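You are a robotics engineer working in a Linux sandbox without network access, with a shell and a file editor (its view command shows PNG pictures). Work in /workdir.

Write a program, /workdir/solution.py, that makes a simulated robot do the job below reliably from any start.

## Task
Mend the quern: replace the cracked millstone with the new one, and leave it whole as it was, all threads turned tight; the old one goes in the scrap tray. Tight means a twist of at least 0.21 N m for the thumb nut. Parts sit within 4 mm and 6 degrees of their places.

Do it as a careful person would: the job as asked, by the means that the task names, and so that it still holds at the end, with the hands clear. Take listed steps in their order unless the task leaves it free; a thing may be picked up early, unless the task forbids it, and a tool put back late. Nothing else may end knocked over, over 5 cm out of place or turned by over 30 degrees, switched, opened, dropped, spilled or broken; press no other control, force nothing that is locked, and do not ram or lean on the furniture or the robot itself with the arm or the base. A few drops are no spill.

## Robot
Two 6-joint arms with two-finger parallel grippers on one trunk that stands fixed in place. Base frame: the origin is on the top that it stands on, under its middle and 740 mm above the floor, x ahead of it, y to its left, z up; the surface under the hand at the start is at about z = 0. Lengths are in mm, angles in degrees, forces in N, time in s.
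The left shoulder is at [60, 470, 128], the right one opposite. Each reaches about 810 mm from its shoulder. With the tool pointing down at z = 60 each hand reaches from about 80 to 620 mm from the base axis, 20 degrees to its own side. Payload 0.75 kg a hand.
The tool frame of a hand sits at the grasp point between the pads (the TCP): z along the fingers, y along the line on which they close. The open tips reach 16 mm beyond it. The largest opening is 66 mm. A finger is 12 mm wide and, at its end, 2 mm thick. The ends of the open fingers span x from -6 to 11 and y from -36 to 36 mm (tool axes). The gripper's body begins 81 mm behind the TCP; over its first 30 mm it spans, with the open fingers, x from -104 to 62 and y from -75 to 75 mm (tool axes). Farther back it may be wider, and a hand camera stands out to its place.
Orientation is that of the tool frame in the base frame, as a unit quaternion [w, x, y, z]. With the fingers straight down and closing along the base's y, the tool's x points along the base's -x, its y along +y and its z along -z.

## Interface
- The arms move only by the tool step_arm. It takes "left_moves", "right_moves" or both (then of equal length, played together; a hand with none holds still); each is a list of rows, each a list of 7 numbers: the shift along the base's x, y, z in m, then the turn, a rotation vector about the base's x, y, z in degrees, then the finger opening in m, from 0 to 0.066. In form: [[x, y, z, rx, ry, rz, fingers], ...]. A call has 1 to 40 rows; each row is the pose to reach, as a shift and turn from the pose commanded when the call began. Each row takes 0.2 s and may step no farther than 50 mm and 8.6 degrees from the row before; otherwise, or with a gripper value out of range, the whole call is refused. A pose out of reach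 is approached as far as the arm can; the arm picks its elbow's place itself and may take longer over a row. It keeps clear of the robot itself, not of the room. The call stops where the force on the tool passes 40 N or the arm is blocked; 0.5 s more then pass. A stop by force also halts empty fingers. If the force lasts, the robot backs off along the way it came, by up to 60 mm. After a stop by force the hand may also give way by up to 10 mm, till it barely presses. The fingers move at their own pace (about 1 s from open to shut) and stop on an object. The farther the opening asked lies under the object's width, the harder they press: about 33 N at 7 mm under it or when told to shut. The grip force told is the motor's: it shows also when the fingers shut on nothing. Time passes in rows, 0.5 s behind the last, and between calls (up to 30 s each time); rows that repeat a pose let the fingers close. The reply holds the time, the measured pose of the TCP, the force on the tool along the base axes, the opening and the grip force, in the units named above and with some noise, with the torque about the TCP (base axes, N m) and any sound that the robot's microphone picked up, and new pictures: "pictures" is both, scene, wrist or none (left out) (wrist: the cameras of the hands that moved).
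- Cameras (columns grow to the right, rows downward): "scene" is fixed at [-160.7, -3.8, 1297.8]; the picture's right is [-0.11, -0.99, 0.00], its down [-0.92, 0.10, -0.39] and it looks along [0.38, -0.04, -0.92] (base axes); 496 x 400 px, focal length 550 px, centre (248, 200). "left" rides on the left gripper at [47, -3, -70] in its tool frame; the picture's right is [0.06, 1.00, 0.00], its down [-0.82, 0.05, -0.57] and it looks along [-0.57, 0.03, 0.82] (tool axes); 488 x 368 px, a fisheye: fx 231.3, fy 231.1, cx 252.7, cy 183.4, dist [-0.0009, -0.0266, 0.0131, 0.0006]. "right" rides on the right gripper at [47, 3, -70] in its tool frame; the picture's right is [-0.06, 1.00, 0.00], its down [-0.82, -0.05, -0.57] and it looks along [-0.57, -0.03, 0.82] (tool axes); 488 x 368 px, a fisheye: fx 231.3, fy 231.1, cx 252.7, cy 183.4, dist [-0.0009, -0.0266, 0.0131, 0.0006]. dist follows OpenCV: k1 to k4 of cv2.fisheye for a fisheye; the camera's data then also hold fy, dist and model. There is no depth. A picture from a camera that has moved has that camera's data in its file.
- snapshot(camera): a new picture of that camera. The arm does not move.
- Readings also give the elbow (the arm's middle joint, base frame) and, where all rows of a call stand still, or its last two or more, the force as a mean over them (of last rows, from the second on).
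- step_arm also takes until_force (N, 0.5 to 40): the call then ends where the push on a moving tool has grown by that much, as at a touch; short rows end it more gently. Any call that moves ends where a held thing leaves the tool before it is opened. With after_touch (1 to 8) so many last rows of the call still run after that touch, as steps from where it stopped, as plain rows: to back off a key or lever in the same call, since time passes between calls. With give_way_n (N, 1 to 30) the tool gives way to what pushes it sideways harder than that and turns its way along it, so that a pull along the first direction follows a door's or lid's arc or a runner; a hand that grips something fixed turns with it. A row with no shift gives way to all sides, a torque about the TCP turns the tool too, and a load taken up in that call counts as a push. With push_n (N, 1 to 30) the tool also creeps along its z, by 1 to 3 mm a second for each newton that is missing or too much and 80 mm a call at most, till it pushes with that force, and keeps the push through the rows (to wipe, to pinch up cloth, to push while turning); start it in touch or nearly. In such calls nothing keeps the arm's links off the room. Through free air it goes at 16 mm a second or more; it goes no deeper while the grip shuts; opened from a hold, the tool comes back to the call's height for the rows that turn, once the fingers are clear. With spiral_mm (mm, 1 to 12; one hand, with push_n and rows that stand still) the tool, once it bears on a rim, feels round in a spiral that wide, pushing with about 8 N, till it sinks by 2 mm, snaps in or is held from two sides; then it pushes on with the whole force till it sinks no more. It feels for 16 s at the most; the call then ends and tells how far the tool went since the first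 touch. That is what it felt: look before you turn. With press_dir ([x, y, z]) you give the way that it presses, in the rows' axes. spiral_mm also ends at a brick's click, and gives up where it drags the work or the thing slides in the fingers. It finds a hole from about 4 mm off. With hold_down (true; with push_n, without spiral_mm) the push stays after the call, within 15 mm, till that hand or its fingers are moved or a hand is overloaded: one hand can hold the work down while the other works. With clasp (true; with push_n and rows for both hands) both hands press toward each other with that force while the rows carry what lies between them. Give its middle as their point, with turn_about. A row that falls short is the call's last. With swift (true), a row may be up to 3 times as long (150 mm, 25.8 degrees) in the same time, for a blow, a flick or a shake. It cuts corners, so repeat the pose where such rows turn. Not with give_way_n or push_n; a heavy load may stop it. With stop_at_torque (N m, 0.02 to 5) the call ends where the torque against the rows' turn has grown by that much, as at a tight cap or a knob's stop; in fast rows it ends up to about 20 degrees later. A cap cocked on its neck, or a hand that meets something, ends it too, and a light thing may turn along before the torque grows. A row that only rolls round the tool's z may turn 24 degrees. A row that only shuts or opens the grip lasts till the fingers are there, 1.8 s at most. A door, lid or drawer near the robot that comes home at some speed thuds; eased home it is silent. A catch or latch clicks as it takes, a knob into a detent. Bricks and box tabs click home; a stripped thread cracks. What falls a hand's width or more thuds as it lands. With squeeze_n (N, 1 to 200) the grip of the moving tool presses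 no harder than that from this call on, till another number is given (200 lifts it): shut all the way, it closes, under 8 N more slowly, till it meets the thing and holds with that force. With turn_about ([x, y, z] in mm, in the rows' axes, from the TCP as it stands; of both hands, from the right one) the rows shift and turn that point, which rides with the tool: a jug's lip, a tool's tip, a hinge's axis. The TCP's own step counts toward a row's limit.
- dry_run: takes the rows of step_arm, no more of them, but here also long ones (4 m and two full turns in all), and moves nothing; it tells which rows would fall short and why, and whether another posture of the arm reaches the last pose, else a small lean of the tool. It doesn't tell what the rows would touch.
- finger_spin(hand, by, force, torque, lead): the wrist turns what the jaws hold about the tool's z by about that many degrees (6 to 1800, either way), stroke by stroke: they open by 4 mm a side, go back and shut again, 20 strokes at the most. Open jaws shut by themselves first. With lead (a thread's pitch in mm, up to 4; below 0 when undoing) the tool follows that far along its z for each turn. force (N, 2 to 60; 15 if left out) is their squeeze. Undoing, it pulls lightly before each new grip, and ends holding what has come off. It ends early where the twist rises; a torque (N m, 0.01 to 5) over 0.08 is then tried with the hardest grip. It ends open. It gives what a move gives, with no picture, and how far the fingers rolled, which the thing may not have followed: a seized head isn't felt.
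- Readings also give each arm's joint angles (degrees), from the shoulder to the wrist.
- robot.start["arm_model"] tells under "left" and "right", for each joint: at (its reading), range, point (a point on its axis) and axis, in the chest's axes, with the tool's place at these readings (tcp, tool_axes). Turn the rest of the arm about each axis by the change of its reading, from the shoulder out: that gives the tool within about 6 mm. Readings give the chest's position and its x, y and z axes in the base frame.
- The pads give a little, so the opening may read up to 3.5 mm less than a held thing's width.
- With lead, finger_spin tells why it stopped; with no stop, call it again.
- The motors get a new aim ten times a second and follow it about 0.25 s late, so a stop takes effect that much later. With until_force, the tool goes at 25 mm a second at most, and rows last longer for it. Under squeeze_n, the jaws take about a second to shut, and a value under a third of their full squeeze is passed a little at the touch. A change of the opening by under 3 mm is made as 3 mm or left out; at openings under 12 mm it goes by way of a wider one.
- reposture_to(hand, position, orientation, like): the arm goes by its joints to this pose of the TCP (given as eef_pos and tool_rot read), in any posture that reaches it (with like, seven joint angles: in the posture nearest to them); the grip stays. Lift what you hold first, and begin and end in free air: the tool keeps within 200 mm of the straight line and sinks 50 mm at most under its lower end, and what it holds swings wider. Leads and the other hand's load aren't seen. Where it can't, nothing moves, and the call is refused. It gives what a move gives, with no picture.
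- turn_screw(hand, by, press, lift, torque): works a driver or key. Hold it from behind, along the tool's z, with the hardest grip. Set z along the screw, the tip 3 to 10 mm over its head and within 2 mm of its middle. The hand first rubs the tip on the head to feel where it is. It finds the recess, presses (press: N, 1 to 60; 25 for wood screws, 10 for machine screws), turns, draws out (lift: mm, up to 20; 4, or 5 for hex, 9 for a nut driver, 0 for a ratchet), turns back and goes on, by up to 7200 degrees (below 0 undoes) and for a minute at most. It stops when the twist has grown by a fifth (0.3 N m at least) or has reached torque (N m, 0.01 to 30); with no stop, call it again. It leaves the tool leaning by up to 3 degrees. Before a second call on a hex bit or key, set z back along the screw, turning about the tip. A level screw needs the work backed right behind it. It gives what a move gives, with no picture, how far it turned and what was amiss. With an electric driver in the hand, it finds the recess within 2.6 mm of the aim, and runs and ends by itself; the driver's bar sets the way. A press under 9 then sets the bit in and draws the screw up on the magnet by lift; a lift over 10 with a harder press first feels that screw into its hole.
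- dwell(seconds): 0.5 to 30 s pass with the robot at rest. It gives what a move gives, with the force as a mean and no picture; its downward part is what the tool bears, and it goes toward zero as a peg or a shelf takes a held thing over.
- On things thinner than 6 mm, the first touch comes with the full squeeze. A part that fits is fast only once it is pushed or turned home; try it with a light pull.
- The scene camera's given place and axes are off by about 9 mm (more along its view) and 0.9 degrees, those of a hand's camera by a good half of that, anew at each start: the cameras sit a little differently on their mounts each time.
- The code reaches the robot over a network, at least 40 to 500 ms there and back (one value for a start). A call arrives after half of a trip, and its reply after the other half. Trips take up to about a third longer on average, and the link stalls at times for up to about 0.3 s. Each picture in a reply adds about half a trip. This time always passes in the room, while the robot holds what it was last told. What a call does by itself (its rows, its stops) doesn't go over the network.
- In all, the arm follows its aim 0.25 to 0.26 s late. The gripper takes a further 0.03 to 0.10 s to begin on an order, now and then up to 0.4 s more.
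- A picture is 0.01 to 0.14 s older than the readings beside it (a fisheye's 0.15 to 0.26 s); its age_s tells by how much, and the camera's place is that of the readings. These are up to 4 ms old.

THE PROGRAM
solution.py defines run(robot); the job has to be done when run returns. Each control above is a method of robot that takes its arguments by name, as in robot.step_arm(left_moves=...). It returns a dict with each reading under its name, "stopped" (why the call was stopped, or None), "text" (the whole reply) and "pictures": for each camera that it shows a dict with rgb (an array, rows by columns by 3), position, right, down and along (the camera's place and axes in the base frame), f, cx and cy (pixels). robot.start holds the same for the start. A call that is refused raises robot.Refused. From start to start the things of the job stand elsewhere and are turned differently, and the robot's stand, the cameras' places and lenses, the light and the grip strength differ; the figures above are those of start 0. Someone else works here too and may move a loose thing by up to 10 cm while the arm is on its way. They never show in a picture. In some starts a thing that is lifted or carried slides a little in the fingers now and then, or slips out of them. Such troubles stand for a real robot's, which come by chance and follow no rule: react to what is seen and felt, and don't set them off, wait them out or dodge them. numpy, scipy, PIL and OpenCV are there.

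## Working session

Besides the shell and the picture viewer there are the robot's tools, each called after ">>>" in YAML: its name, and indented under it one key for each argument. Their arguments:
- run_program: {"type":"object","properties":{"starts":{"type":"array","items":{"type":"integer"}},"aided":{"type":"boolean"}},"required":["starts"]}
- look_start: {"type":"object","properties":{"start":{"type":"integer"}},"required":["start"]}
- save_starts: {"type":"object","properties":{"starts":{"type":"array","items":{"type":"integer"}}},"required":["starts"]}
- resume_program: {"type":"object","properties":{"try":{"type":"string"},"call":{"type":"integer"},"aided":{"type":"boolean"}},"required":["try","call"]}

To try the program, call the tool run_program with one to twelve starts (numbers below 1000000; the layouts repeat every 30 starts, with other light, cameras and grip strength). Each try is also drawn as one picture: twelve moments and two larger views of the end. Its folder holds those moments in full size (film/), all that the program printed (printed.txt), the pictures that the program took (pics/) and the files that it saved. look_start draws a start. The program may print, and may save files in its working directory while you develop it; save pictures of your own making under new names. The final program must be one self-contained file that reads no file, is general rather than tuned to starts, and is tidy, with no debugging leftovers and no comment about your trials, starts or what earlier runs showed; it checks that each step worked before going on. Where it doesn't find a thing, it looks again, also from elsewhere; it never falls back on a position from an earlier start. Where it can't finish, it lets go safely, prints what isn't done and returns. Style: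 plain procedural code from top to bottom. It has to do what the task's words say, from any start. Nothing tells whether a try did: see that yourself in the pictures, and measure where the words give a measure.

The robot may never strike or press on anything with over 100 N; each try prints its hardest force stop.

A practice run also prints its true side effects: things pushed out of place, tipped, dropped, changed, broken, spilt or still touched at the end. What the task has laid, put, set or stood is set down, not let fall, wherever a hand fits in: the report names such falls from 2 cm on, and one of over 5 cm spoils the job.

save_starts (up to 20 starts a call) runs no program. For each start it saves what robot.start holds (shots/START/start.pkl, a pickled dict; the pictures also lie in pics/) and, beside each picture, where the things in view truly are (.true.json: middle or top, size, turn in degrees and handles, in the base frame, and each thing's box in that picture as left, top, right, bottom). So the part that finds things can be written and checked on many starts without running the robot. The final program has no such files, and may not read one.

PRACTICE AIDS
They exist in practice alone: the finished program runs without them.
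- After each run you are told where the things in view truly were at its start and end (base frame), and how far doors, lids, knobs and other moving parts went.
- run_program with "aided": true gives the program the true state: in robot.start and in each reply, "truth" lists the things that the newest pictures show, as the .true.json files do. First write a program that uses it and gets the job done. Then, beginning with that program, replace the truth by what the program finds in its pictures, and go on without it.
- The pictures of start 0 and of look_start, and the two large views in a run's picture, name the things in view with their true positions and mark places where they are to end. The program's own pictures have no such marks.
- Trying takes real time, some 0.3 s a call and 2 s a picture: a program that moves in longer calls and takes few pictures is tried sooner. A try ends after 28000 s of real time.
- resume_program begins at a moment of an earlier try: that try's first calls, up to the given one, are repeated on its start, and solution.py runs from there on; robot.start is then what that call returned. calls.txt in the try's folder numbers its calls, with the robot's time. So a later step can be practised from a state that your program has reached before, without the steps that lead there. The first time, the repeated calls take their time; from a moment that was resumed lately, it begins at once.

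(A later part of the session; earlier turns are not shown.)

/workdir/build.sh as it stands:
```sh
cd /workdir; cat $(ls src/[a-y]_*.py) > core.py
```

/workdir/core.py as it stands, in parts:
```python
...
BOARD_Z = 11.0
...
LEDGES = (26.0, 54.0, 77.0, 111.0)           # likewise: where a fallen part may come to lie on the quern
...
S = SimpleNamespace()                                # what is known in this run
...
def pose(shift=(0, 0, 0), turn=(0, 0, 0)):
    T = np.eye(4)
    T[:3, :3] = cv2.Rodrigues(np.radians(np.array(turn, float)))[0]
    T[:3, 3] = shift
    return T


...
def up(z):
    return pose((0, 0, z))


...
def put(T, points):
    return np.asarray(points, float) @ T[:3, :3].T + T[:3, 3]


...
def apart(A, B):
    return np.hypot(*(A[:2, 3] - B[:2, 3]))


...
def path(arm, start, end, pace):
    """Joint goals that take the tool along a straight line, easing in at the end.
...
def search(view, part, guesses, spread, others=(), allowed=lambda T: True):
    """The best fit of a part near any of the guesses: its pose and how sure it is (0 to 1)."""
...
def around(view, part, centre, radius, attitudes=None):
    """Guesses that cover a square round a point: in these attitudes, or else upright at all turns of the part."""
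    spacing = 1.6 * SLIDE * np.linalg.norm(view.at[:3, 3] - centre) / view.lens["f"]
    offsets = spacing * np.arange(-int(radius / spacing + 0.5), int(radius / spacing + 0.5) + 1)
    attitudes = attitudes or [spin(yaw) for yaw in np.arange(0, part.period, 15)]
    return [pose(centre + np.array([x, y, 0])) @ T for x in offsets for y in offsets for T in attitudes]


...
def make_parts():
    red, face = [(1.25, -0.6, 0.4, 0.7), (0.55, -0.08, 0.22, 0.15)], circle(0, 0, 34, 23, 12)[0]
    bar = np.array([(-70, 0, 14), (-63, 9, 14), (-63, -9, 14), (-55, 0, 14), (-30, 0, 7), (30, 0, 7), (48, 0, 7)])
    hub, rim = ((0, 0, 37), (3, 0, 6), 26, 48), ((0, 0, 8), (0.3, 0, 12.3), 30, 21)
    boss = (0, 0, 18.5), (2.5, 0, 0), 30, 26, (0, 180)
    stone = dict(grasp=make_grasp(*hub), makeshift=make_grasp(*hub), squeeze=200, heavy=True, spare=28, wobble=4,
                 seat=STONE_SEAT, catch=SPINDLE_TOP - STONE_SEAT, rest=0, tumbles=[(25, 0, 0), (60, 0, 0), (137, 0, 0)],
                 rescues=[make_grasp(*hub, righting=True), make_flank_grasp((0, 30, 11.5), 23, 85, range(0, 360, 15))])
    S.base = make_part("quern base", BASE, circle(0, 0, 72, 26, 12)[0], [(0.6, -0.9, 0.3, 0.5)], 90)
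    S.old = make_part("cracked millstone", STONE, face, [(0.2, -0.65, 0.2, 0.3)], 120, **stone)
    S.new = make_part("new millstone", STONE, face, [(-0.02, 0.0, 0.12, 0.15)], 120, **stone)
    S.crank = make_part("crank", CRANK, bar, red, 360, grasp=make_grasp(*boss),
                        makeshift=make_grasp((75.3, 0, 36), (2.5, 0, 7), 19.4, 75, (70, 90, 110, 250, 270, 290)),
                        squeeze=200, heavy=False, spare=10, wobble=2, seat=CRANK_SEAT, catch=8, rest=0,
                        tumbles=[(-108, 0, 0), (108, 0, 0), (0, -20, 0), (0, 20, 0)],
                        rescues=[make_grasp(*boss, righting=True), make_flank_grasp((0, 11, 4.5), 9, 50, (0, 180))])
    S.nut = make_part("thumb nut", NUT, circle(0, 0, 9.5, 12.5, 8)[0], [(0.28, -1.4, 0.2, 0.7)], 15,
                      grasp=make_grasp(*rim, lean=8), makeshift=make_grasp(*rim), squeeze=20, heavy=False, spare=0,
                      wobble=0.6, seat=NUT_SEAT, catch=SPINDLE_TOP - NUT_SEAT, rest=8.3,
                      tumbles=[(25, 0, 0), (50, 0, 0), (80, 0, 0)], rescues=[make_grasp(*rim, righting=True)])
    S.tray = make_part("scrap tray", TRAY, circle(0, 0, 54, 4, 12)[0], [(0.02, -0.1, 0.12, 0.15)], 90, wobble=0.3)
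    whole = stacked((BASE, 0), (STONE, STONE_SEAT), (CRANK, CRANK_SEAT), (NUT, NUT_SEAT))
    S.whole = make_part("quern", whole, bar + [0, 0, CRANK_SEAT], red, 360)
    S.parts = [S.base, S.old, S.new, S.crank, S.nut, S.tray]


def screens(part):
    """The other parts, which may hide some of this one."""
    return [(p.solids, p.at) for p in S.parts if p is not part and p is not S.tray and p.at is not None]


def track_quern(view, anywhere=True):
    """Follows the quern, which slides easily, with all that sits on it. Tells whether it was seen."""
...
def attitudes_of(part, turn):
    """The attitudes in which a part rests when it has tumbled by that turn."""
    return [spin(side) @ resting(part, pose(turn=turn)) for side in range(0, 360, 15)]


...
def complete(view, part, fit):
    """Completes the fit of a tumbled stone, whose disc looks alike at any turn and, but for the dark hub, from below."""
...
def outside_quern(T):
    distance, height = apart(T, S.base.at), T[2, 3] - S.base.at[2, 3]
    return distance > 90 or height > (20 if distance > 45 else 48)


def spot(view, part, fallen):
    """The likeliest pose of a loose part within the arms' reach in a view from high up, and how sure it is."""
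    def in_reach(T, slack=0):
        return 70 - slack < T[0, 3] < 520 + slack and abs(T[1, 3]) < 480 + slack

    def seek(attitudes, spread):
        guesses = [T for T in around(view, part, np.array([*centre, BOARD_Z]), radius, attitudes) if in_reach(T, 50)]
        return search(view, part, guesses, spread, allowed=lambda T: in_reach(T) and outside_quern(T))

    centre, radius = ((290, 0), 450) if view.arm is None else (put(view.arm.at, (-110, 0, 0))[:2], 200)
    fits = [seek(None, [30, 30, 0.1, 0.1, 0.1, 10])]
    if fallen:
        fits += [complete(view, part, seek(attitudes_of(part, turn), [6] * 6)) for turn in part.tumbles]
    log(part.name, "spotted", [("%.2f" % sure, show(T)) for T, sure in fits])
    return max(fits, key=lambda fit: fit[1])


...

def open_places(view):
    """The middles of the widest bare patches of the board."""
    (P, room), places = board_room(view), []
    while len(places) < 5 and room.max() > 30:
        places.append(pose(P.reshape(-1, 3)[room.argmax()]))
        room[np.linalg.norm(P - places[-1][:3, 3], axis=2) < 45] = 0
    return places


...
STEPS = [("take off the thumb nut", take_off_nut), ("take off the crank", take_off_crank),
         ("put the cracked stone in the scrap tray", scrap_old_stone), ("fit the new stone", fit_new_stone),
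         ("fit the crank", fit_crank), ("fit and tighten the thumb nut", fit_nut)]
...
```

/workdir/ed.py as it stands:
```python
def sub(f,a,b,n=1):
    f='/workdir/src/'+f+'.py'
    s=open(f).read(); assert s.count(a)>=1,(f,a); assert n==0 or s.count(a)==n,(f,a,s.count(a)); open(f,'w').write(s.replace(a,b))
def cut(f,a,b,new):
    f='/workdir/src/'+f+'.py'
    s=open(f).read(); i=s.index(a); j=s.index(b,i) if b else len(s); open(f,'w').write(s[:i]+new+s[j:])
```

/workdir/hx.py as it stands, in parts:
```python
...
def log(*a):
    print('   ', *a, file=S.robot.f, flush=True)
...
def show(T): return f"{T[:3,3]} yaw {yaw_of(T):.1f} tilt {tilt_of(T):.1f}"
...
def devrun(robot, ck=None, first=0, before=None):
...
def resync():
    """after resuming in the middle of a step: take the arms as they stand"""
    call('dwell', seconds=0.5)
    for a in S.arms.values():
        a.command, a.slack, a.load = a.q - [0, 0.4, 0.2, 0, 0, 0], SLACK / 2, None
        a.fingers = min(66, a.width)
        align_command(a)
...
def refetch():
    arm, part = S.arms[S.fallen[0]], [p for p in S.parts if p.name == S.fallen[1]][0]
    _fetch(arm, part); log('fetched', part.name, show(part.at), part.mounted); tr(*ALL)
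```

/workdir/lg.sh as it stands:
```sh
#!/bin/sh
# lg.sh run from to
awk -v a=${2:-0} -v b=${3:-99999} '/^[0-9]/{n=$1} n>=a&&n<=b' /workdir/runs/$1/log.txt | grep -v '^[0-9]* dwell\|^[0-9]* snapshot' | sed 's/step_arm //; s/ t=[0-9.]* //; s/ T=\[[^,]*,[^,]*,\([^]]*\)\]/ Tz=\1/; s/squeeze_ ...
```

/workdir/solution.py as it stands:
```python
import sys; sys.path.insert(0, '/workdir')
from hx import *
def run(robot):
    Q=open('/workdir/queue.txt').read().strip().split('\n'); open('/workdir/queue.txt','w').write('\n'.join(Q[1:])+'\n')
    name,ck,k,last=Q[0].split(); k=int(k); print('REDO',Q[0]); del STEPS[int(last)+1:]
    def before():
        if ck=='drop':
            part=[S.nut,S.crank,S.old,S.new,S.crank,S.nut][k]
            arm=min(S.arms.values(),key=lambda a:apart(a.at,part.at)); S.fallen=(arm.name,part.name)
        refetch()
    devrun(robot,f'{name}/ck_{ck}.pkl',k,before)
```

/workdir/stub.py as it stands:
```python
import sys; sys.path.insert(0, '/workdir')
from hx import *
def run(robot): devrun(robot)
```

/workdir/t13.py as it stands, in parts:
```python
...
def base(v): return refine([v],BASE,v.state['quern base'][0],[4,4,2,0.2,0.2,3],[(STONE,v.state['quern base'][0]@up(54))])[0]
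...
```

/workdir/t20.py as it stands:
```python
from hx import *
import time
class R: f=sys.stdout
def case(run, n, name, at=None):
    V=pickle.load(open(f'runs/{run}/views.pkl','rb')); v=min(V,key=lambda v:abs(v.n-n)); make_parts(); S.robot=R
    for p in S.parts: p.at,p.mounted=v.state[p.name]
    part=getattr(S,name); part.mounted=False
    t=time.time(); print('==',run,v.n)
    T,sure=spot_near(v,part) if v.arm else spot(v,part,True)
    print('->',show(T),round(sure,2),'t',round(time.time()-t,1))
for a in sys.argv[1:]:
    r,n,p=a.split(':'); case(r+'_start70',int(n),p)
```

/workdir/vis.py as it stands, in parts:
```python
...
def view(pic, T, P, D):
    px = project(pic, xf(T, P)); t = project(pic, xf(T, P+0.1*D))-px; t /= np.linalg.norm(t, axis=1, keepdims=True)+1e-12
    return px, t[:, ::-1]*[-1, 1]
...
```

```bash
cd /workdir; sh lg.sh 085_start94 0 310 330 | grep -v '^[0-9]* [lr] rows' | grep -v 'truth \(quern\|scrap\|millstone\|crack\)' | head -50;  sh lg.sh 086_start94 0 490 330 | grep -v '^[0-9]* [lr] rows' | grep -v 'truth \(quern\|scrap\|millstone\|crack\)' | head -30
```

```text
 thumb nut survey [('0.85', '[431.2 213.1 11.1] yaw 0.0 tilt 1.0'), ('0.89', '[432.9 210.7 12.3] yaw -149.1 tilt 17.9'), ('0.67', '[434. 208.4 13.3] yaw -149.2 tilt 41.2'), ('0.42', '[435.1 209.1 20. ] yaw -134.2 tilt 71.6')]
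 fetched thumb nut [432.9 210.7 12.3] yaw -149.1 tilt 17.9 False
 truth thumb nut [429.0, 214.0, 18.0] yaw -147.0 tilt 0
 set_right [(110, 'left', 30), (np.float64(inf), 'right', 30)]
 thumb nut seen 0.72 [433.6 210.3 10.2] yaw -149.1 tilt 17.9 change [ 0.7 -0.3 -2.1 -0.1 0.1 -0. ]
 thumb nut seen 0.69 [433.3 210.2 9.2] yaw -149.2 tilt 15.3 change [-0.3 -0.2 -1. 1.8 1.9 -0. ]
 thumb nut seen 0.78 [432.8 211.2 8.9] yaw -149.4 tilt 9.0 change [-0.5 1. -0.3 5. 3.8 -0. ]
 thumb nut seen 0.87 [432.8 211.2 9.3] yaw -149.4 tilt 9.0 change [ 0. 0. 0.4 0. 0. -0. ]
210squeeze_n=20 l rows=2 at=[434.4 210.9 30.7] tilt=[3.1 5.4] j7=-11.8 F=[1.2, -1.9, -0.5] Tz= 0.02 w=28.6/17.4
 thumb nut seen 0.90 [434.7 209.4 47.6] yaw -149.1 tilt 9.5 change [ 0.3 -0. -0.5 0. 0. -0. ]
 tip at [432.9 210.7 8.5] yaw -135.1 tilt 0.0 hand [436.8 208.5 30. ] yaw 150.0 tilt 165.2
 CHECKPOINT fall224 224
 truth thumb nut [429.0, 213.0, 18.0] yaw -134.0 tilt 0
 thumb nut survey [('0.82', '[430.9 212. 11.1] yaw 0.0 tilt 1.0'), ('0.88', '[432.1 209.4 11.9] yaw -163.6 tilt 17.5'), ('0.70', '[433.6 207.4 13.7] yaw -149.6 tilt 42.9'), ('0.49', '[435.9 210.5 22.6] yaw -106.3 tilt 70.2')]
 fetched thumb nut [432.1 209.4 11.9] yaw -163.6 tilt 17.5 False
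 truth thumb nut [429.0, 213.0, 18.0] yaw -134.0 tilt 0
 set_right [(107, 'left', 30), (np.float64(inf), 'right', 30)]
 thumb nut seen 0.74 [432.5 209.3 10.2] yaw -164.5 tilt 17.7 change [ 0.4 -0.1 -1.7 -0.1 -0.3 -0.8]
 thumb nut seen 0.81 [432.3 208.3 8.9] yaw -160.9 tilt 16.8 change [-0.2 -0.9 -1.3 -0.1 2.1 3.5]
 thumb nut seen 0.62 [431.9 209.8 8.8] yaw -161.1 tilt 10.7 change [-0.4 1.5 -0.1 5.6 2.6 -0. ]
 thumb nut seen 0.77 [431.8 209.6 8.9] yaw -161.1 tilt 10.7 change [-0.1 -0.2 0.1 0. 0. -0. ]
252squeeze_n=20 l rows=2 at=[433.2 210.1 28.3] tilt=[2.8 3.8] j7=-22.9 F=[-1.9, 1.6, 0.2] Tz= 0.02 w=28.4/18.7
 thumb nut seen 0.82 [432.3 209.2 46.2] yaw -161.1 tilt 10.8 change [ 0.7 0.3 -0.3 0. 0.1 -0. ]
 tip at [432.1 209.4 8.5] yaw -135.1 tilt 0.0 hand [435.4 207.5 27.9] yaw 150.0 tilt 165.1
 CHECKPOINT fall266 266
 truth thumb nut [428.0, 212.0, 18.0] yaw -106.0 tilt 0
 thumb nut survey [('0.82', '[429.7 210.5 11.4] yaw -0.0 tilt 0.9'), ('0.88', '[431.1 207.7 12.2] yaw -163.5 tilt 18.0'), ('0.67', '[432.5 205.6 13.7] yaw -149.3 tilt 42.9'), ('0.38', '[439.5 211.1 24.2] yaw -88.5 tilt 78.0')]
 fetched thumb nut [431.1 207.7 12.2] yaw -163.5 tilt 18.0 False
 truth thumb nut [428.0, 212.0, 18.0] yaw -106.0 tilt 0
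 set_right [(109, 'left', 30), (np.float64(inf), 'right', 30)]
 thumb nut seen 0.72 [431.4 207.2 10.6] yaw -163.5 tilt 17.9 change [ 0.3 -0.4 -1.5 0. 0.1 0. ]
 thumb nut seen 0.60 [431.7 206.9 9.4] yaw -163.6 tilt 17.2 change [ 0.3 -0.3 -1.2 0.6 0.4 -0.1]
 thumb nut seen 0.73 [431. 208.1 9.2] yaw -164.1 tilt 9.9 change [-0.7 1.2 -0.1 6.3 3.8 -0.2]
 thumb nut seen 0.79 [431. 208.1 9.4] yaw -164.1 tilt 9.9 change [-0. -0. 0.1 0. 0. -0. ]
291squeeze_n=20 l rows=2 at=[431.4 208.5 28.8] tilt=[3.8 3.5] j7=-24.9 F=[-2.0, 1.7, 1.2] Tz= 0.02 w=28.4/17.8
 thumb nut seen 0.74 [431.7 208. 46.6] yaw -164.0 tilt 10.0 change [ 0.1 -0.1 -0.4 0. 0. -0. ]
 tip at [431.1 207.7 8.5] yaw -134.9 tilt 0.0 hand [433.8 206.3 28.1] yaw 150.0 tilt 165.2
 CHECKPOINT fall305 305
 truth thumb nut [427.0, 211.0, 18.0] yaw -75.0 tilt 0
 thumb nut survey [('0.80', '[431. 212.9 10.5] yaw 0.0 tilt 1.0'), ('0.86', '[432.3 210.2 10.9] yaw -163.4 tilt 18.0'), ('0.70', '[433.8 208.2 13. ] yaw -149.0 tilt 43.4'), ('0.39', '[439.9 208. 20.6] yaw -118.4 tilt 80.0')]
 fetched thumb nut [432.3 210.2 10.9] yaw -163.4 tilt 18.0 False
 truth thumb nut [428.0, 214.0, 18.0] yaw -157.0 tilt 0
 set_right [(109, 'left', 30), (np.float64(inf), 'right', 30)]
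 thumb nut seen 0.68 [432.1 209.4 8.9] yaw -163.7 tilt 16.4 change [-0.2 -0.8 -2. 1.1 1.3 -0.2]
 thumb nut seen 0.89 [432.1 209.6 8.5] yaw -164.6 tilt 14.6 change [ 0. 0.2 -0.4 1.8 0.5 -0.8]
 thumb nut seen 0.76 [431.7 210.8 8.8] yaw -164.9 tilt 8.8 change [-0.4 1.2 0.3 5.2 2.5 0. ]
 thumb nut seen 0.83 [431.4 210.8 9. ] yaw -164.9 tilt 8.8 change [-0.2 0. 0.2 0. 0. -0. ]
453squeeze_n=20 l rows=2 at=[431.6 210.8 28.4] tilt=[5.5 3.1] j7=-24.6 F=[-4.2, 2.4, 0.3] Tz= -0.02 w=29.0/17.7
 thumb nut seen 0.86 [433.3 209.9 39.9] yaw -165.2 tilt 9.1 change [ 0.1 -0.1 -0.5 0. 0. -0. ]
 tip at [432.3 210.2 8.5] yaw -134.8 tilt 0.0 hand [434.9 208.7 28.2] yaw 150.0 tilt 164.9
 CHECKPOINT fall466 466
 truth thumb nut [428.0, 213.0, 18.0] yaw -129.0 tilt 0
 thumb nut survey [('0.82', '[430.4 212.4 11. ] yaw 0.0 tilt 0.9'), ('0.86', '[432.4 210.3 12.5] yaw -120.8 tilt 17.5'), ('0.66', '[432. 207.1 13.5] yaw -164.3 tilt 43.2'), ('0.47', '[432.1 206.3 18.2] yaw -163.8 tilt 68.8')]
 fetched thumb nut [432.4 210.3 12.5] yaw -120.8 tilt 17.5 False
 truth thumb nut [428.0, 213.0, 18.0] yaw -129.0 tilt 0
 set_right [(107, 'left', 30), (np.float64(inf), 'right', 30)]
 thumb nut seen 0.88 [433.6 210.1 9.6] yaw -124.8 tilt 17.2 change [ 1.2 -0.2 -2.9 1.5 -0.8 -3.9]
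 thumb nut seen 0.01 [473.6 218.3 7.5] yaw -124.7 tilt 17.6 change [40.1 8.2 -2.1 -0.1 -0.4 0. ]
 thumb nut seen 0.07 [495. 219.6 9.9] yaw -124.7 tilt 17.6 change [61.5 9.5 0.3 -0.1 -0.4 0. ]
 thumb nut survey [('0.83', '[382.8 254.4 11.7] yaw 0.0 tilt 0.7'), ('0.76', '[383.6 252.8 13.1] yaw -150.4 tilt 14.4'), ('0.64', '[384.2 248.5 14.5] yaw -166.2 tilt 44.3'), ('0.66', '[380. 260.3 19.6] yaw 27.4 tilt 69.2')]
 CHECKPOINT fall488 488
 truth thumb nut [380.0, 256.0, 18.0] yaw -123.0 tilt 0
```

```bash
cd /workdir && export OMP_NUM_THREADS=1 && python3 - <<'E'
from ed import *
cut('f_parts','def spot(view, part, fallen):','def open_places','''def likeliest(upright, tumbled):
    """The best of the fits; a tumbled one has more freedom to fit, so it has to be clearly better."""
    log("likeliest", [("%.2f" % sure, show(T)) for T, sure in upright + tumbled])
    best = max(upright, key=lambda fit: fit[1])
    return max([best] + [fit for fit in tumbled if fit[1] > best[1] + 0.13], key=lambda fit: fit[1])


def spot(view, part, fallen):
    """The likeliest pose of a loose part within the arms' reach in a view from high up, and how sure it is."""
    def in_reach(T, slack=0):
        return 70 - slack < T[0, 3] < 520 + slack and abs(T[1, 3]) < 480 + slack

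    def seek(attitudes, spread):
        guesses = [T for T in around(view, part, np.array([*centre, BOARD_Z]), radius, attitudes) if in_reach(T, 50)]
        return search(view, part, guesses, spread, allowed=lambda T: in_reach(T) and outside_quern(T))

    centre, radius = ((290, 0), 450) if view.arm is None else (put(view.arm.at, (-110, 0, 0))[:2], 200)
    tumbled = [complete(view, part, seek(attitudes_of(part, turn), [6] * 6)) for turn in part.tumbles if fallen]
    return likeliest([seek(None, [30, 30, 0.1, 0.1, 0.1, 10])], tumbled)


def spot_near(view, part):
    """The likeliest pose of a part that may lie in any way near its last place, or on the quern beside that."""
    def seek(attitudes, spread):
        guesses = [T for place in places for T in around(view, part, *place, attitudes)]
        return search(view, part, guesses, spread, screens(part), outside_quern)

    places, upright = [(np.array([*part.at[:2, 3], BOARD_Z]), 110)], []
    if apart(part.at, S.base.at) < 120:
        track_quern(view)
        places += [(put(S.base.at, (0, 0, z)), 70) for z in LEDGES]
        if part is S.nut:
            upright.append(search(view, part, [S.base.at @ up(part.seat + z) for z in (0, 4, 8)], [2] * 6, screens(part)))
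    tumbled = [complete(view, part, seek(attitudes_of(part, turn), [12] * 6)) for turn in part.tumbles]
    return likeliest(upright + [seek(None, [15, 15, 5, 4, 4, 15])], tumbled)


''')
sub('f_parts','90, wobble=0.3)','90, wobble=0.3, tumbles=[])')
E
sh build.sh; grep -n "tumbles\|S.tray = \|S.base = " core.py | cut -c1-150; sh lg.sh 060_start94 0 240 250 | grep -v '^[0-9]* [lr] rows' | head -30; python3 vw.py 060_start94 | cut -c1-200;  python3 vw.py 058_start94 | cut -c300-700
```

```text
825:    After a fall it may lie turned by one of its tumbles, and is then taken in one of its rescues.
842:                 seat=STONE_SEAT, catch=SPINDLE_TOP - STONE_SEAT, rest=0, tumbles=[(25, 0, 0), (60, 0, 0), (137, 0, 0)],
844:    S.base = make_part("quern base", BASE, circle(0, 0, 72, 26, 12)[0], [(0.6, -0.9, 0.3, 0.5)], 90)
850:                        tumbles=[(-108, 0, 0), (108, 0, 0), (0, -20, 0), (0, 20, 0)],
855:                      tumbles=[(25, 0, 0), (50, 0, 0), (80, 0, 0)], rescues=[make_grasp(*rim, righting=True)])
856:    S.tray = make_part("scrap tray", TRAY, circle(0, 0, 54, 4, 12)[0], [(0.02, -0.1, 0.12, 0.15)], 90, wobble=0.3, tumbles=[])
1005:    tumbled = [complete(view, part, seek(attitudes_of(part, turn), [6] * 6)) for turn in part.tumbles if fallen]
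1021:    tumbled = [complete(view, part, seek(attitudes_of(part, turn), [12] * 6)) for turn in part.tumbles]
183 reposture_tohand=left l rows=0 at=[360.3 50.2 198.5] tilt=[0.2 0.3] j7=159.6 F=[0.2, -0.4, 2.0] Tz= 0.02 w=0.0/0.0
184 reposture_tohand=right r rows=0 at=[ 287. -436.8 261.2] tilt=[ 2.9 -0.7] j7=-0.4 F=[0.5, 0.2, 0.7] Tz= 0.02 w=66.1/0.1
 quern seen 0.93 [360.6 49.6 11. ] yaw -84.2 tilt 0.0
 thumb nut seen 0.40 [360.4 49.7 131.2] yaw 0.6 tilt 0.0 change [-0.3 0.1 -0.3 -0. -0. -0. ]
 thumb nut seen 0.40 [360.4 49.7 131.2] yaw 0.6 tilt 0.0 change [-0.3 0.1 -0.3 -0. -0. -0. ]
 quern seen 0.82 [360.5 49.5 10.8] yaw -84.2 tilt 0.0
 thumb nut on ledge 0.56 [357.3 45.2 87.7] yaw 0.0 tilt 0.2
 thumb nut askew 0.87 [359.1 48.4 131.7] yaw -81.6 tilt 57.9
 fetched thumb nut [359.1 48.4 131.7] yaw -81.6 tilt 57.9 False
 truth quern base [361.0, 41.0, 75.0] yaw -84.0 tilt 0
 truth millstone [164.0, 147.0, 38.0] yaw -139.0 tilt 13
 truth cracked millstone [360.0, 51.0, 94.0] yaw -84.0 tilt 0
 truth quern crank [360.0, 49.0, 140.0] yaw -84.0 tilt 0
 truth thumb nut [353.0, 49.0, 138.0] yaw -50.0 tilt 59
 truth scrap tray [265.0, -178.0, 22.0] yaw -89.0 tilt 0
 thumb nut seen 0.75 [358.2 49.2 131. ] yaw -81.0 tilt 58.2 change [-0.9 0.8 -0.7 0.4 -0.1 0.6]
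 thumb nut seen 0.73 [358. 48.3 131.3] yaw -80.5 tilt 58.7 change [-0.2 -0.9 0.3 0.4 -0.5 0.5]
 thumb nut seen 0.76 [358.3 48.3 132.6] yaw -80.8 tilt 59.4 change [ 0.3 -0. 1.2 -0.1 -0.7 -0.4]
213squeeze_n=20 l rows=2 at=[349.7 46.5 148.1] tilt=[ -1.4 -16.1] j7=-100.4 F=[3.6, -4.5, 0.0] Tz= 0.01 w=28.8/19.0
 thumb nut seen 0.66 [357.4 47.1 158.4] yaw -81.1 tilt 59.2 change [-0.2 -1. 0.2 -0. -0. -0. ]
 thumb nut seen 0.84 [424.6 241. 11. ] yaw 0.0 tilt 0.0 change [-7.4 5. -0. -0. -0. 0. ]
 thumb nut seen 0.80 [424.4 241.2 11.2] yaw -0.0 tilt 0.1 change [-0.2 0.2 0.3 -0. -0. -0. ]
 thumb nut seen 0.77 [424.7 241. 10.7] yaw 0.0 tilt 0.1 change [ 0.2 -0.1 -0.6 -0. -0. 0. ]
 thumb nut seen 0.74 [425.2 240.6 10.2] yaw 0.0 tilt 0.2 change [ 0.6 -0.4 -0.5 -0. -0. 0. ]
[(188, 'l'), (192, 'l'), (195, 's'), (197, 's'), (202, 'l'), (205, 'l'), (212, 'l'), (217, 'l'), (230, 'l'), (233, 'l'), (236, 'l'), (240, 'l'), (245, 'l'), (248, 'l'), (257, 'l'), (261, 'l')]Traceback (most recent call last):
  File "/workdir/vw.py", line 6, in <module>
    V=pickle.load(open(f'runs/{a.run}/views.pkl','rb'))
                  ~~~~^^^^^^^^^^^^^^^^^^^^^^^^^^^^^^^^
FileNotFoundError: [Errno 2] No such file or directory: 'runs/058_start94/views.pkl'
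```

```bash
cd /workdir && export OMP_NUM_THREADS=1 && sed -i "s/case(r+'_start70',int(n),p)/case(os.path.basename(__import__('glob').glob('runs\/'+r+'*')[0]),int(n),p)/" t20.py && python3 vw.py 085_start94 | cut -c1-100; python3 vw.py 087_start70 | cut -c1-100;  python3 t20.py 060:192:nut 085:186:nut 087:220:crank 079:308:crank 083:224:crank | cut -c1-330
cat > cock.py <<'E'
import sys; sys.path.insert(0, '/workdir')
from hx import *
def run(robot):
    def before():
        resync(); S.nut.at = pose((360.6,48.5,175)); S.nut.home=None; refetch()
    del STEPS[1:]; devrun(robot,'059_start94/ck_fall181.pkl',0,before)
E
echo "059_start94 fall181 0 0" > queue.txt
```

```text
[(186, 'l'), (190, 's'), (192, 's'), (195, 'l'), (198, 'l'), (203, 'l'), (209, 'l'), (215, 'l'), (23
[(220, 'l'), (223, 's'), (228, 'l'), (231, 'l'), (239, 'l'), (244, 'l'), (250, 'l'), (260, 'l'), (26
== 060_start94 192
    quern seen 0.82 [360.5  49.5  10.8] yaw -84.2 tilt 0.0
    likeliest [('0.58', '[350.9  47.9 131.1] yaw -84.2 tilt 0.3'), ('0.56', '[357.3  45.2  87.7] yaw 0.0 tilt 0.2'), ('0.64', '[354.9  44.6 127.5] yaw -120.8 tilt 21.8'), ('0.88', '[359.1  48.7 132.1] yaw -76.2 tilt 58.1'), ('0.00', '[373.3  38.6  79.1] yaw -75.0 tilt 80.0')]
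-> [359.1  48.7 132.1] yaw -76.2 tilt 58.1 0.88 t 6.6
== 085_start94 186
    likeliest [('0.85', '[431.2 213.1  11.1] yaw 0.0 tilt 1.0'), ('0.89', '[432.9 210.7  12.3] yaw -149.1 tilt 17.9'), ('0.67', '[434.  208.4  13.3] yaw -149.2 tilt 41.2'), ('0.42', '[435.1 209.1  20. ] yaw -134.2 tilt 71.6')]
-> [431.2 213.1  11.1] yaw 0.0 tilt 1.0 0.85 t 2.2
== 087_start70 220
    quern seen 0.79 [288.4  78.6  10.6] yaw -107.1 tilt 0.0
    likeliest [('0.91', '[228.5 143.1  41.5] yaw -107.0 tilt 0.4'), ('0.73', '[207.6 105.9  38.7] yaw -107.9 tilt 94.8'), ('0.70', '[220.4 151.6  27.3] yaw 73.5 tilt 94.7'), ('0.87', '[228.3 142.5  42.7] yaw -106.8 tilt 5.0'), ('0.93', '[228.7 143.5  42.4] yaw -107.0 tilt 3.8')]
-> [228.5 143.1  41.5] yaw -107.0 tilt 0.4 0.91 t 27.2
== 079_start70 308
    likeliest [('0.51', '[395.  207.9   8.8] yaw -177.9 tilt 5.2'), ('0.35', '[382.5 219.3  28.4] yaw -176.9 tilt 106.9'), ('0.42', '[395.5 193.6  29.7] yaw -176.7 tilt 99.8'), ('0.57', '[390.2 209.4  28.6] yaw -178.2 tilt 17.3'), ('0.46', '[391.3 209.2  25.7] yaw 1.6 tilt 15.2')]
-> [395.  207.9   8.8] yaw -177.9 tilt 5.2 0.51 t 12.3
== 083_start70 224
    likeliest [('0.43', '[161.3 181.4  12.1] yaw -164.1 tilt 1.8'), ('0.74', '[159.2 187.8  30.5] yaw -163.5 tilt 111.8'), ('0.41', '[168.6 176.8  24.3] yaw -164.7 tilt 105.1'), ('0.38', '[163.8 186.9  38.2] yaw -168.7 tilt 22.1'), ('0.34', '[155.2 180.3  30.8] yaw -165.2 tilt 12.2')]
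-> [159.2 187.8  30.5] yaw -163.5 tilt 111.8 0.74 t 12.2
```

>>> resume_program:
  try: "059_start94"
  call: 181
  aided: true

```text
start 94: the program ran to its end; ended at 394 s after 50 calls; force stops 0; side effects: none; picture: runs/088_start94/film.png
truly, at the start (base frame, mm): quern base middle [360.0, 40.0, 75.0], turned -85.0 degrees; millstone middle [164.0, 147.0, 39.0], turned -139.0 degrees; quern crank middle [360.0, 47.0, 140.0], turned -85.0 degrees; thumb nut middle [359.0, 49.0, 130.0], turned -85.0 degrees; cracked millstone middle [359.0, 49.0, 94.0], turned -85.0 degrees; scrap top [265.0, -178.0, 15.0], turned -89.0 degrees; scrap tray middle [265.0, -178.0, 22.0], turned -89.0 degrees; quern board middle [331.0, 16.0, 6.0], turned -89.0 degrees; quern leaflet middle [654.0, 7.0, 133.0], turned -86.0 degrees
truly, at the end (base frame, mm): quern base middle [360.0, 40.0, 75.0], turned -85.0 degrees; millstone middle [164.0, 147.0, 38.0], turned -139.0 degrees; quern crank middle [359.0, 47.0, 140.0], turned -85.0 degrees; thumb nut middle [368.0, 235.0, 18.0], turned -168.0 degrees; cracked millstone middle [359.0, 49.0, 94.0], turned -85.0 degrees; scrap top [265.0, -178.0, 15.0], turned -89.0 degrees; scrap tray middle [265.0, -178.0, 22.0], turned -89.0 degrees
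REDO 059_start94 fall181 0 0
CHECKPOINT 1 227
mended
calls 231 real 80 cpu 7
```

```bash
cd /workdir && cp cock.py solution.py
```

```text
(no output)
```

>>> resume_program:
  try: "058_start94"
  call: 178
  aided: true

```text
start 94: the program ran to its end; ended at 453 s after 85 calls; force stops 0; side effects: none; picture: runs/089_start94/film.png
truly, at the start (base frame, mm): quern base middle [360.0, 40.0, 75.0], turned -85.0 degrees; millstone middle [164.0, 147.0, 39.0], turned -139.0 degrees; quern crank middle [360.0, 47.0, 140.0], turned -85.0 degrees; thumb nut middle [359.0, 49.0, 130.0], turned -85.0 degrees; cracked millstone middle [359.0, 49.0, 94.0], turned -85.0 degrees; scrap top [265.0, -178.0, 15.0], turned -89.0 degrees; scrap tray middle [265.0, -178.0, 22.0], turned -89.0 degrees; quern board middle [331.0, 16.0, 6.0], turned -89.0 degrees; quern leaflet middle [654.0, 7.0, 133.0], turned -86.0 degrees
truly, at the end (base frame, mm): quern base middle [361.0, 41.0, 75.0], turned -84.0 degrees; millstone middle [164.0, 147.0, 38.0], turned -139.0 degrees; quern crank middle [360.0, 48.0, 140.0], turned -84.0 degrees; thumb nut middle [425.0, 214.0, 18.0], turned -94.0 degrees; cracked millstone middle [360.0, 51.0, 94.0], turned -84.0 degrees; scrap top [265.0, -178.0, 15.0], turned -89.0 degrees; scrap tray middle [265.0, -178.0, 22.0], turned -89.0 degrees
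CHECKPOINT fall222 222
CHECKPOINT 1 262
mended
calls 266 real 140 cpu 17
```

```bash
cd /workdir && rm -rf src_v5 && cp -r src src_v5 && cp stub.py solution.py
```

```text
(no output)
```

>>> run_program:
  starts: [96,97,98,99,100]
  aided: false

```text
start 96: the program ran to its end; ended at 804 s after 529 calls; force stops 0; side effects: none; picture: runs/090_start96/film.png
truly, at the start (base frame, mm): quern base middle [243.0, 43.0, 75.0], turned -102.0 degrees; millstone middle [187.0, 289.0, 40.0], turned -146.0 degrees; quern crank middle [245.0, 50.0, 140.0], turned -102.0 degrees; thumb nut middle [245.0, 52.0, 130.0], turned -102.0 degrees; cracked millstone middle [245.0, 52.0, 94.0], turned -102.0 degrees; scrap top [226.0, -149.0, 15.0], turned -83.0 degrees; quern board middle [272.0, 51.0, 6.0], turned -83.0 degrees; scrap tray middle [226.0, -149.0, 22.0], turned -83.0 degrees; quern leaflet middle [615.0, -10.0, 133.0], turned -90.0 degrees
truly, at the end (base frame, mm): quern base middle [240.0, 47.0, 75.0], turned -104.0 degrees; millstone middle [242.0, 56.0, 94.0], turned -104.0 degrees; quern crank middle [241.0, 54.0, 139.0], turned -104.0 degrees; thumb nut middle [242.0, 56.0, 130.0], turned -53.0 degrees; cracked millstone middle [220.0, -150.0, 44.0], turned -99.0 degrees; scrap top [226.0, -149.0, 15.0], turned -83.0 degrees; scrap tray middle [226.0, -149.0, 22.0], turned -83.0 degrees
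CHECKPOINT 0 72
CHECKPOINT 1 184
CHECKPOINT 2 221
CHECKPOINT 3 272
CHECKPOINT 4 332
CHECKPOINT 5 376
CHECKPOINT 6 524
mended
calls 529 real 952 cpu 42

start 97: the program ran to its end; ended at 769 s after 521 calls; force stops 0; side effects: none; picture: runs/090_start97/film.png
truly, at the start (base frame, mm): quern base middle [312.0, 50.0, 75.0], turned -93.0 degrees; millstone middle [158.0, 163.0, 40.0], turned -91.0 degrees; quern crank middle [313.0, 57.0, 140.0], turned -93.0 degrees; thumb nut middle [313.0, 59.0, 130.0], turned -93.0 degrees; cracked millstone middle [313.0, 59.0, 94.0], turned -93.0 degrees; scrap top [205.0, -114.0, 15.0], turned -96.0 degrees; scrap tray middle [205.0, -114.0, 22.0], turned -96.0 degrees; quern board middle [293.0, 71.0, 6.0], turned -96.0 degrees; quern leaflet middle [625.0, -18.0, 133.0], turned -79.0 degrees
truly, at the end (base frame, mm): quern base middle [311.0, 50.0, 75.0], turned -93.0 degrees; millstone middle [311.0, 60.0, 94.0], turned -93.0 degrees; quern crank middle [311.0, 58.0, 139.0], turned -94.0 degrees; thumb nut middle [312.0, 59.0, 130.0], turned 168.0 degrees; cracked millstone middle [203.0, -115.0, 44.0], turned -80.0 degrees; scrap top [204.0, -113.0, 15.0], turned -96.0 degrees; scrap tray middle [204.0, -113.0, 22.0], turned -96.0 degrees; quern board middle [293.0, 72.0, 6.0], turned -96.0 degrees
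CHECKPOINT 0 71
CHECKPOINT 1 188
CHECKPOINT 2 224
CHECKPOINT 3 274
CHECKPOINT 4 332
CHECKPOINT 5 378
CHECKPOINT 6 516
mended
calls 521 real 914 cpu 40

start 98: the program ran to its end; ended at 879 s after 530 calls; force stops 0; side effects: none; picture: runs/090_start98/film.png
truly, at the start (base frame, mm): quern base middle [358.0, 36.0, 75.0], turned -86.0 degrees; millstone middle [195.0, 199.0, 40.0], turned -71.0 degrees; quern crank middle [358.0, 43.0, 140.0], turned -86.0 degrees; thumb nut middle [357.0, 46.0, 130.0], turned -86.0 degrees; cracked millstone middle [357.0, 46.0, 94.0], turned -86.0 degrees; scrap top [269.0, -141.0, 15.0], turned -88.0 degrees; scrap tray middle [269.0, -141.0, 22.0], turned -88.0 degrees; quern board middle [334.0, 54.0, 6.0], turned -88.0 degrees; quern leaflet middle [648.0, 20.0, 133.0], turned -95.0 degrees
truly, at the end (base frame, mm): quern base middle [354.0, 44.0, 75.0], turned -86.0 degrees; millstone middle [354.0, 54.0, 94.0], turned -86.0 degrees; quern crank middle [353.0, 52.0, 139.0], turned -86.0 degrees; thumb nut middle [353.0, 53.0, 130.0], turned 137.0 degrees; cracked millstone middle [267.0, -142.0, 44.0], turned -118.0 degrees; scrap top [269.0, -141.0, 15.0], turned -88.0 degrees; scrap tray middle [269.0, -141.0, 22.0], turned -88.0 degrees
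CHECKPOINT 0 77
CHECKPOINT 1 196
CHECKPOINT 2 237
CHECKPOINT 3 284
CHECKPOINT 4 337
CHECKPOINT 5 385
CHECKPOINT 6 525
mended
calls 530 real 981 cpu 48

start 99: the program ran to its end; ended at 938 s after 583 calls; force stops 0; side effects: none; picture: runs/090_start99/film.png
truly, at the start (base frame, mm): quern base middle [324.0, 20.0, 75.0], turned -82.0 degrees; millstone middle [184.0, 237.0, 40.0], turned 41.0 degrees; quern crank middle [323.0, 27.0, 140.0], turned -82.0 degrees; thumb nut middle [323.0, 29.0, 130.0], turned -82.0 degrees; cracked millstone middle [323.0, 29.0, 94.0], turned -82.0 degrees; scrap top [254.0, -211.0, 15.0], turned -88.0 degrees; scrap tray middle [254.0, -211.0, 22.0], turned -88.0 degrees; quern board middle [316.0, -16.0, 6.0], turned -88.0 degrees; quern leaflet middle [665.0, 66.0, 133.0], turned -89.0 degrees
truly, at the end (base frame, mm): quern base middle [323.0, 20.0, 75.0], turned -82.0 degrees; millstone middle [321.0, 30.0, 94.0], turned -82.0 degrees; quern crank middle [321.0, 28.0, 139.0], turned -82.0 degrees; thumb nut middle [321.0, 29.0, 130.0], turned 161.0 degrees; cracked millstone middle [251.0, -214.0, 44.0], turned 121.0 degrees; scrap top [254.0, -211.0, 15.0], turned -88.0 degrees; scrap tray middle [254.0, -211.0, 22.0], turned -88.0 degrees
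CHECKPOINT 0 74
CHECKPOINT 1 193
CHECKPOINT 2 230
CHECKPOINT 3 278
CHECKPOINT 4 329
CHECKPOINT 5 431
CHECKPOINT 6 578
mended
calls 583 real 1077 cpu 47

start 100: the program ran to its end; ended at 1032 s after 543 calls; force stops 0; side effects: none; picture: runs/090_start100/film.png
truly, at the start (base frame, mm): quern base middle [293.0, 71.0, 75.0], turned -107.0 degrees; millstone middle [275.0, 271.0, 40.0], turned 146.0 degrees; quern crank middle [295.0, 78.0, 140.0], turned -107.0 degrees; thumb nut middle [295.0, 80.0, 130.0], turned -107.0 degrees; cracked millstone middle [295.0, 80.0, 94.0], turned -107.0 degrees; scrap top [263.0, -139.0, 15.0], turned -79.0 degrees; scrap tray middle [263.0, -139.0, 22.0], turned -79.0 degrees; quern board middle [294.0, 64.0, 6.0], turned -79.0 degrees; quern leaflet middle [636.0, 36.0, 133.0], turned -84.0 degrees
truly, at the end (base frame, mm): quern base middle [286.0, 73.0, 75.0], turned -112.0 degrees; millstone middle [289.0, 82.0, 94.0], turned -112.0 degrees; quern crank middle [288.0, 80.0, 139.0], turned -112.0 degrees; thumb nut middle [289.0, 82.0, 130.0], turned 128.0 degrees; cracked millstone middle [260.0, -142.0, 44.0], turned -111.0 degrees; scrap top [263.0, -138.0, 15.0], turned -79.0 degrees; scrap tray middle [263.0, -138.0, 22.0], turned -79.0 degrees
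CHECKPOINT 0 74
CHECKPOINT 1 189
CHECKPOINT 2 228
CHECKPOINT 3 275
CHECKPOINT 4 327
CHECKPOINT 5 381
CHECKPOINT 6 538
mended
calls 543 real 1190 cpu 57
```

```bash
cd /workdir && export OMP_NUM_THREADS=1 && python3 sm.py 090 && head -5 solution.py
```

```text
== 090_start100
 ck 74 189 228 275 327 381 538 t 1032.3 fmax (12, 451)
  323 on0F 0.1 | 377 on0T -1.1 | 421 on0T 8.8 | 533 tight 0.38 | 538 mended | 543 calls 543 real 1190 cpu 57
== 090_start96
 ck 72 184 221 272 332 376 524 t 804.1 fmax (14, 214)
 low 384:nut:0.00
  328 on0F 0.3 | 372 on0T -0.9 | 428 on0T 8.9 | 519 tight 0.4 | 524 mended | 529 calls 529 real 952 cpu 42
== 090_start97
 ck 71 188 224 274 332 378 516 t 769.0 fmax (17, 217)
  328 on0F 0.2 | 374 on0T -0.3 | 412 on0T 8.5 | 511 tight 0.38 | 516 mended | 521 calls 521 real 914 cpu 40
== 090_start98
 ck 77 196 237 284 337 385 525 t 878.4 fmax (14, 426)
  333 on0F 0.1 | 381 on0T -1.1 | 429 on0T 8.1 | 520 tight 0.39 | 525 mended | 530 calls 530 real 981 cpu 48
== 090_start99
 ck 74 193 230 278 329 431 578 t 937.4 fmax (16, 473)
  325 on0F 0.2 | 427 on0T -0.9 | 476 on0T 8.3 | 573 tight 0.38 | 578 mended | 583 calls 583 real 1077 cpu 47
import sys; sys.path.insert(0, '/workdir')
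from hx import *
def run(robot): devrun(robot)
```

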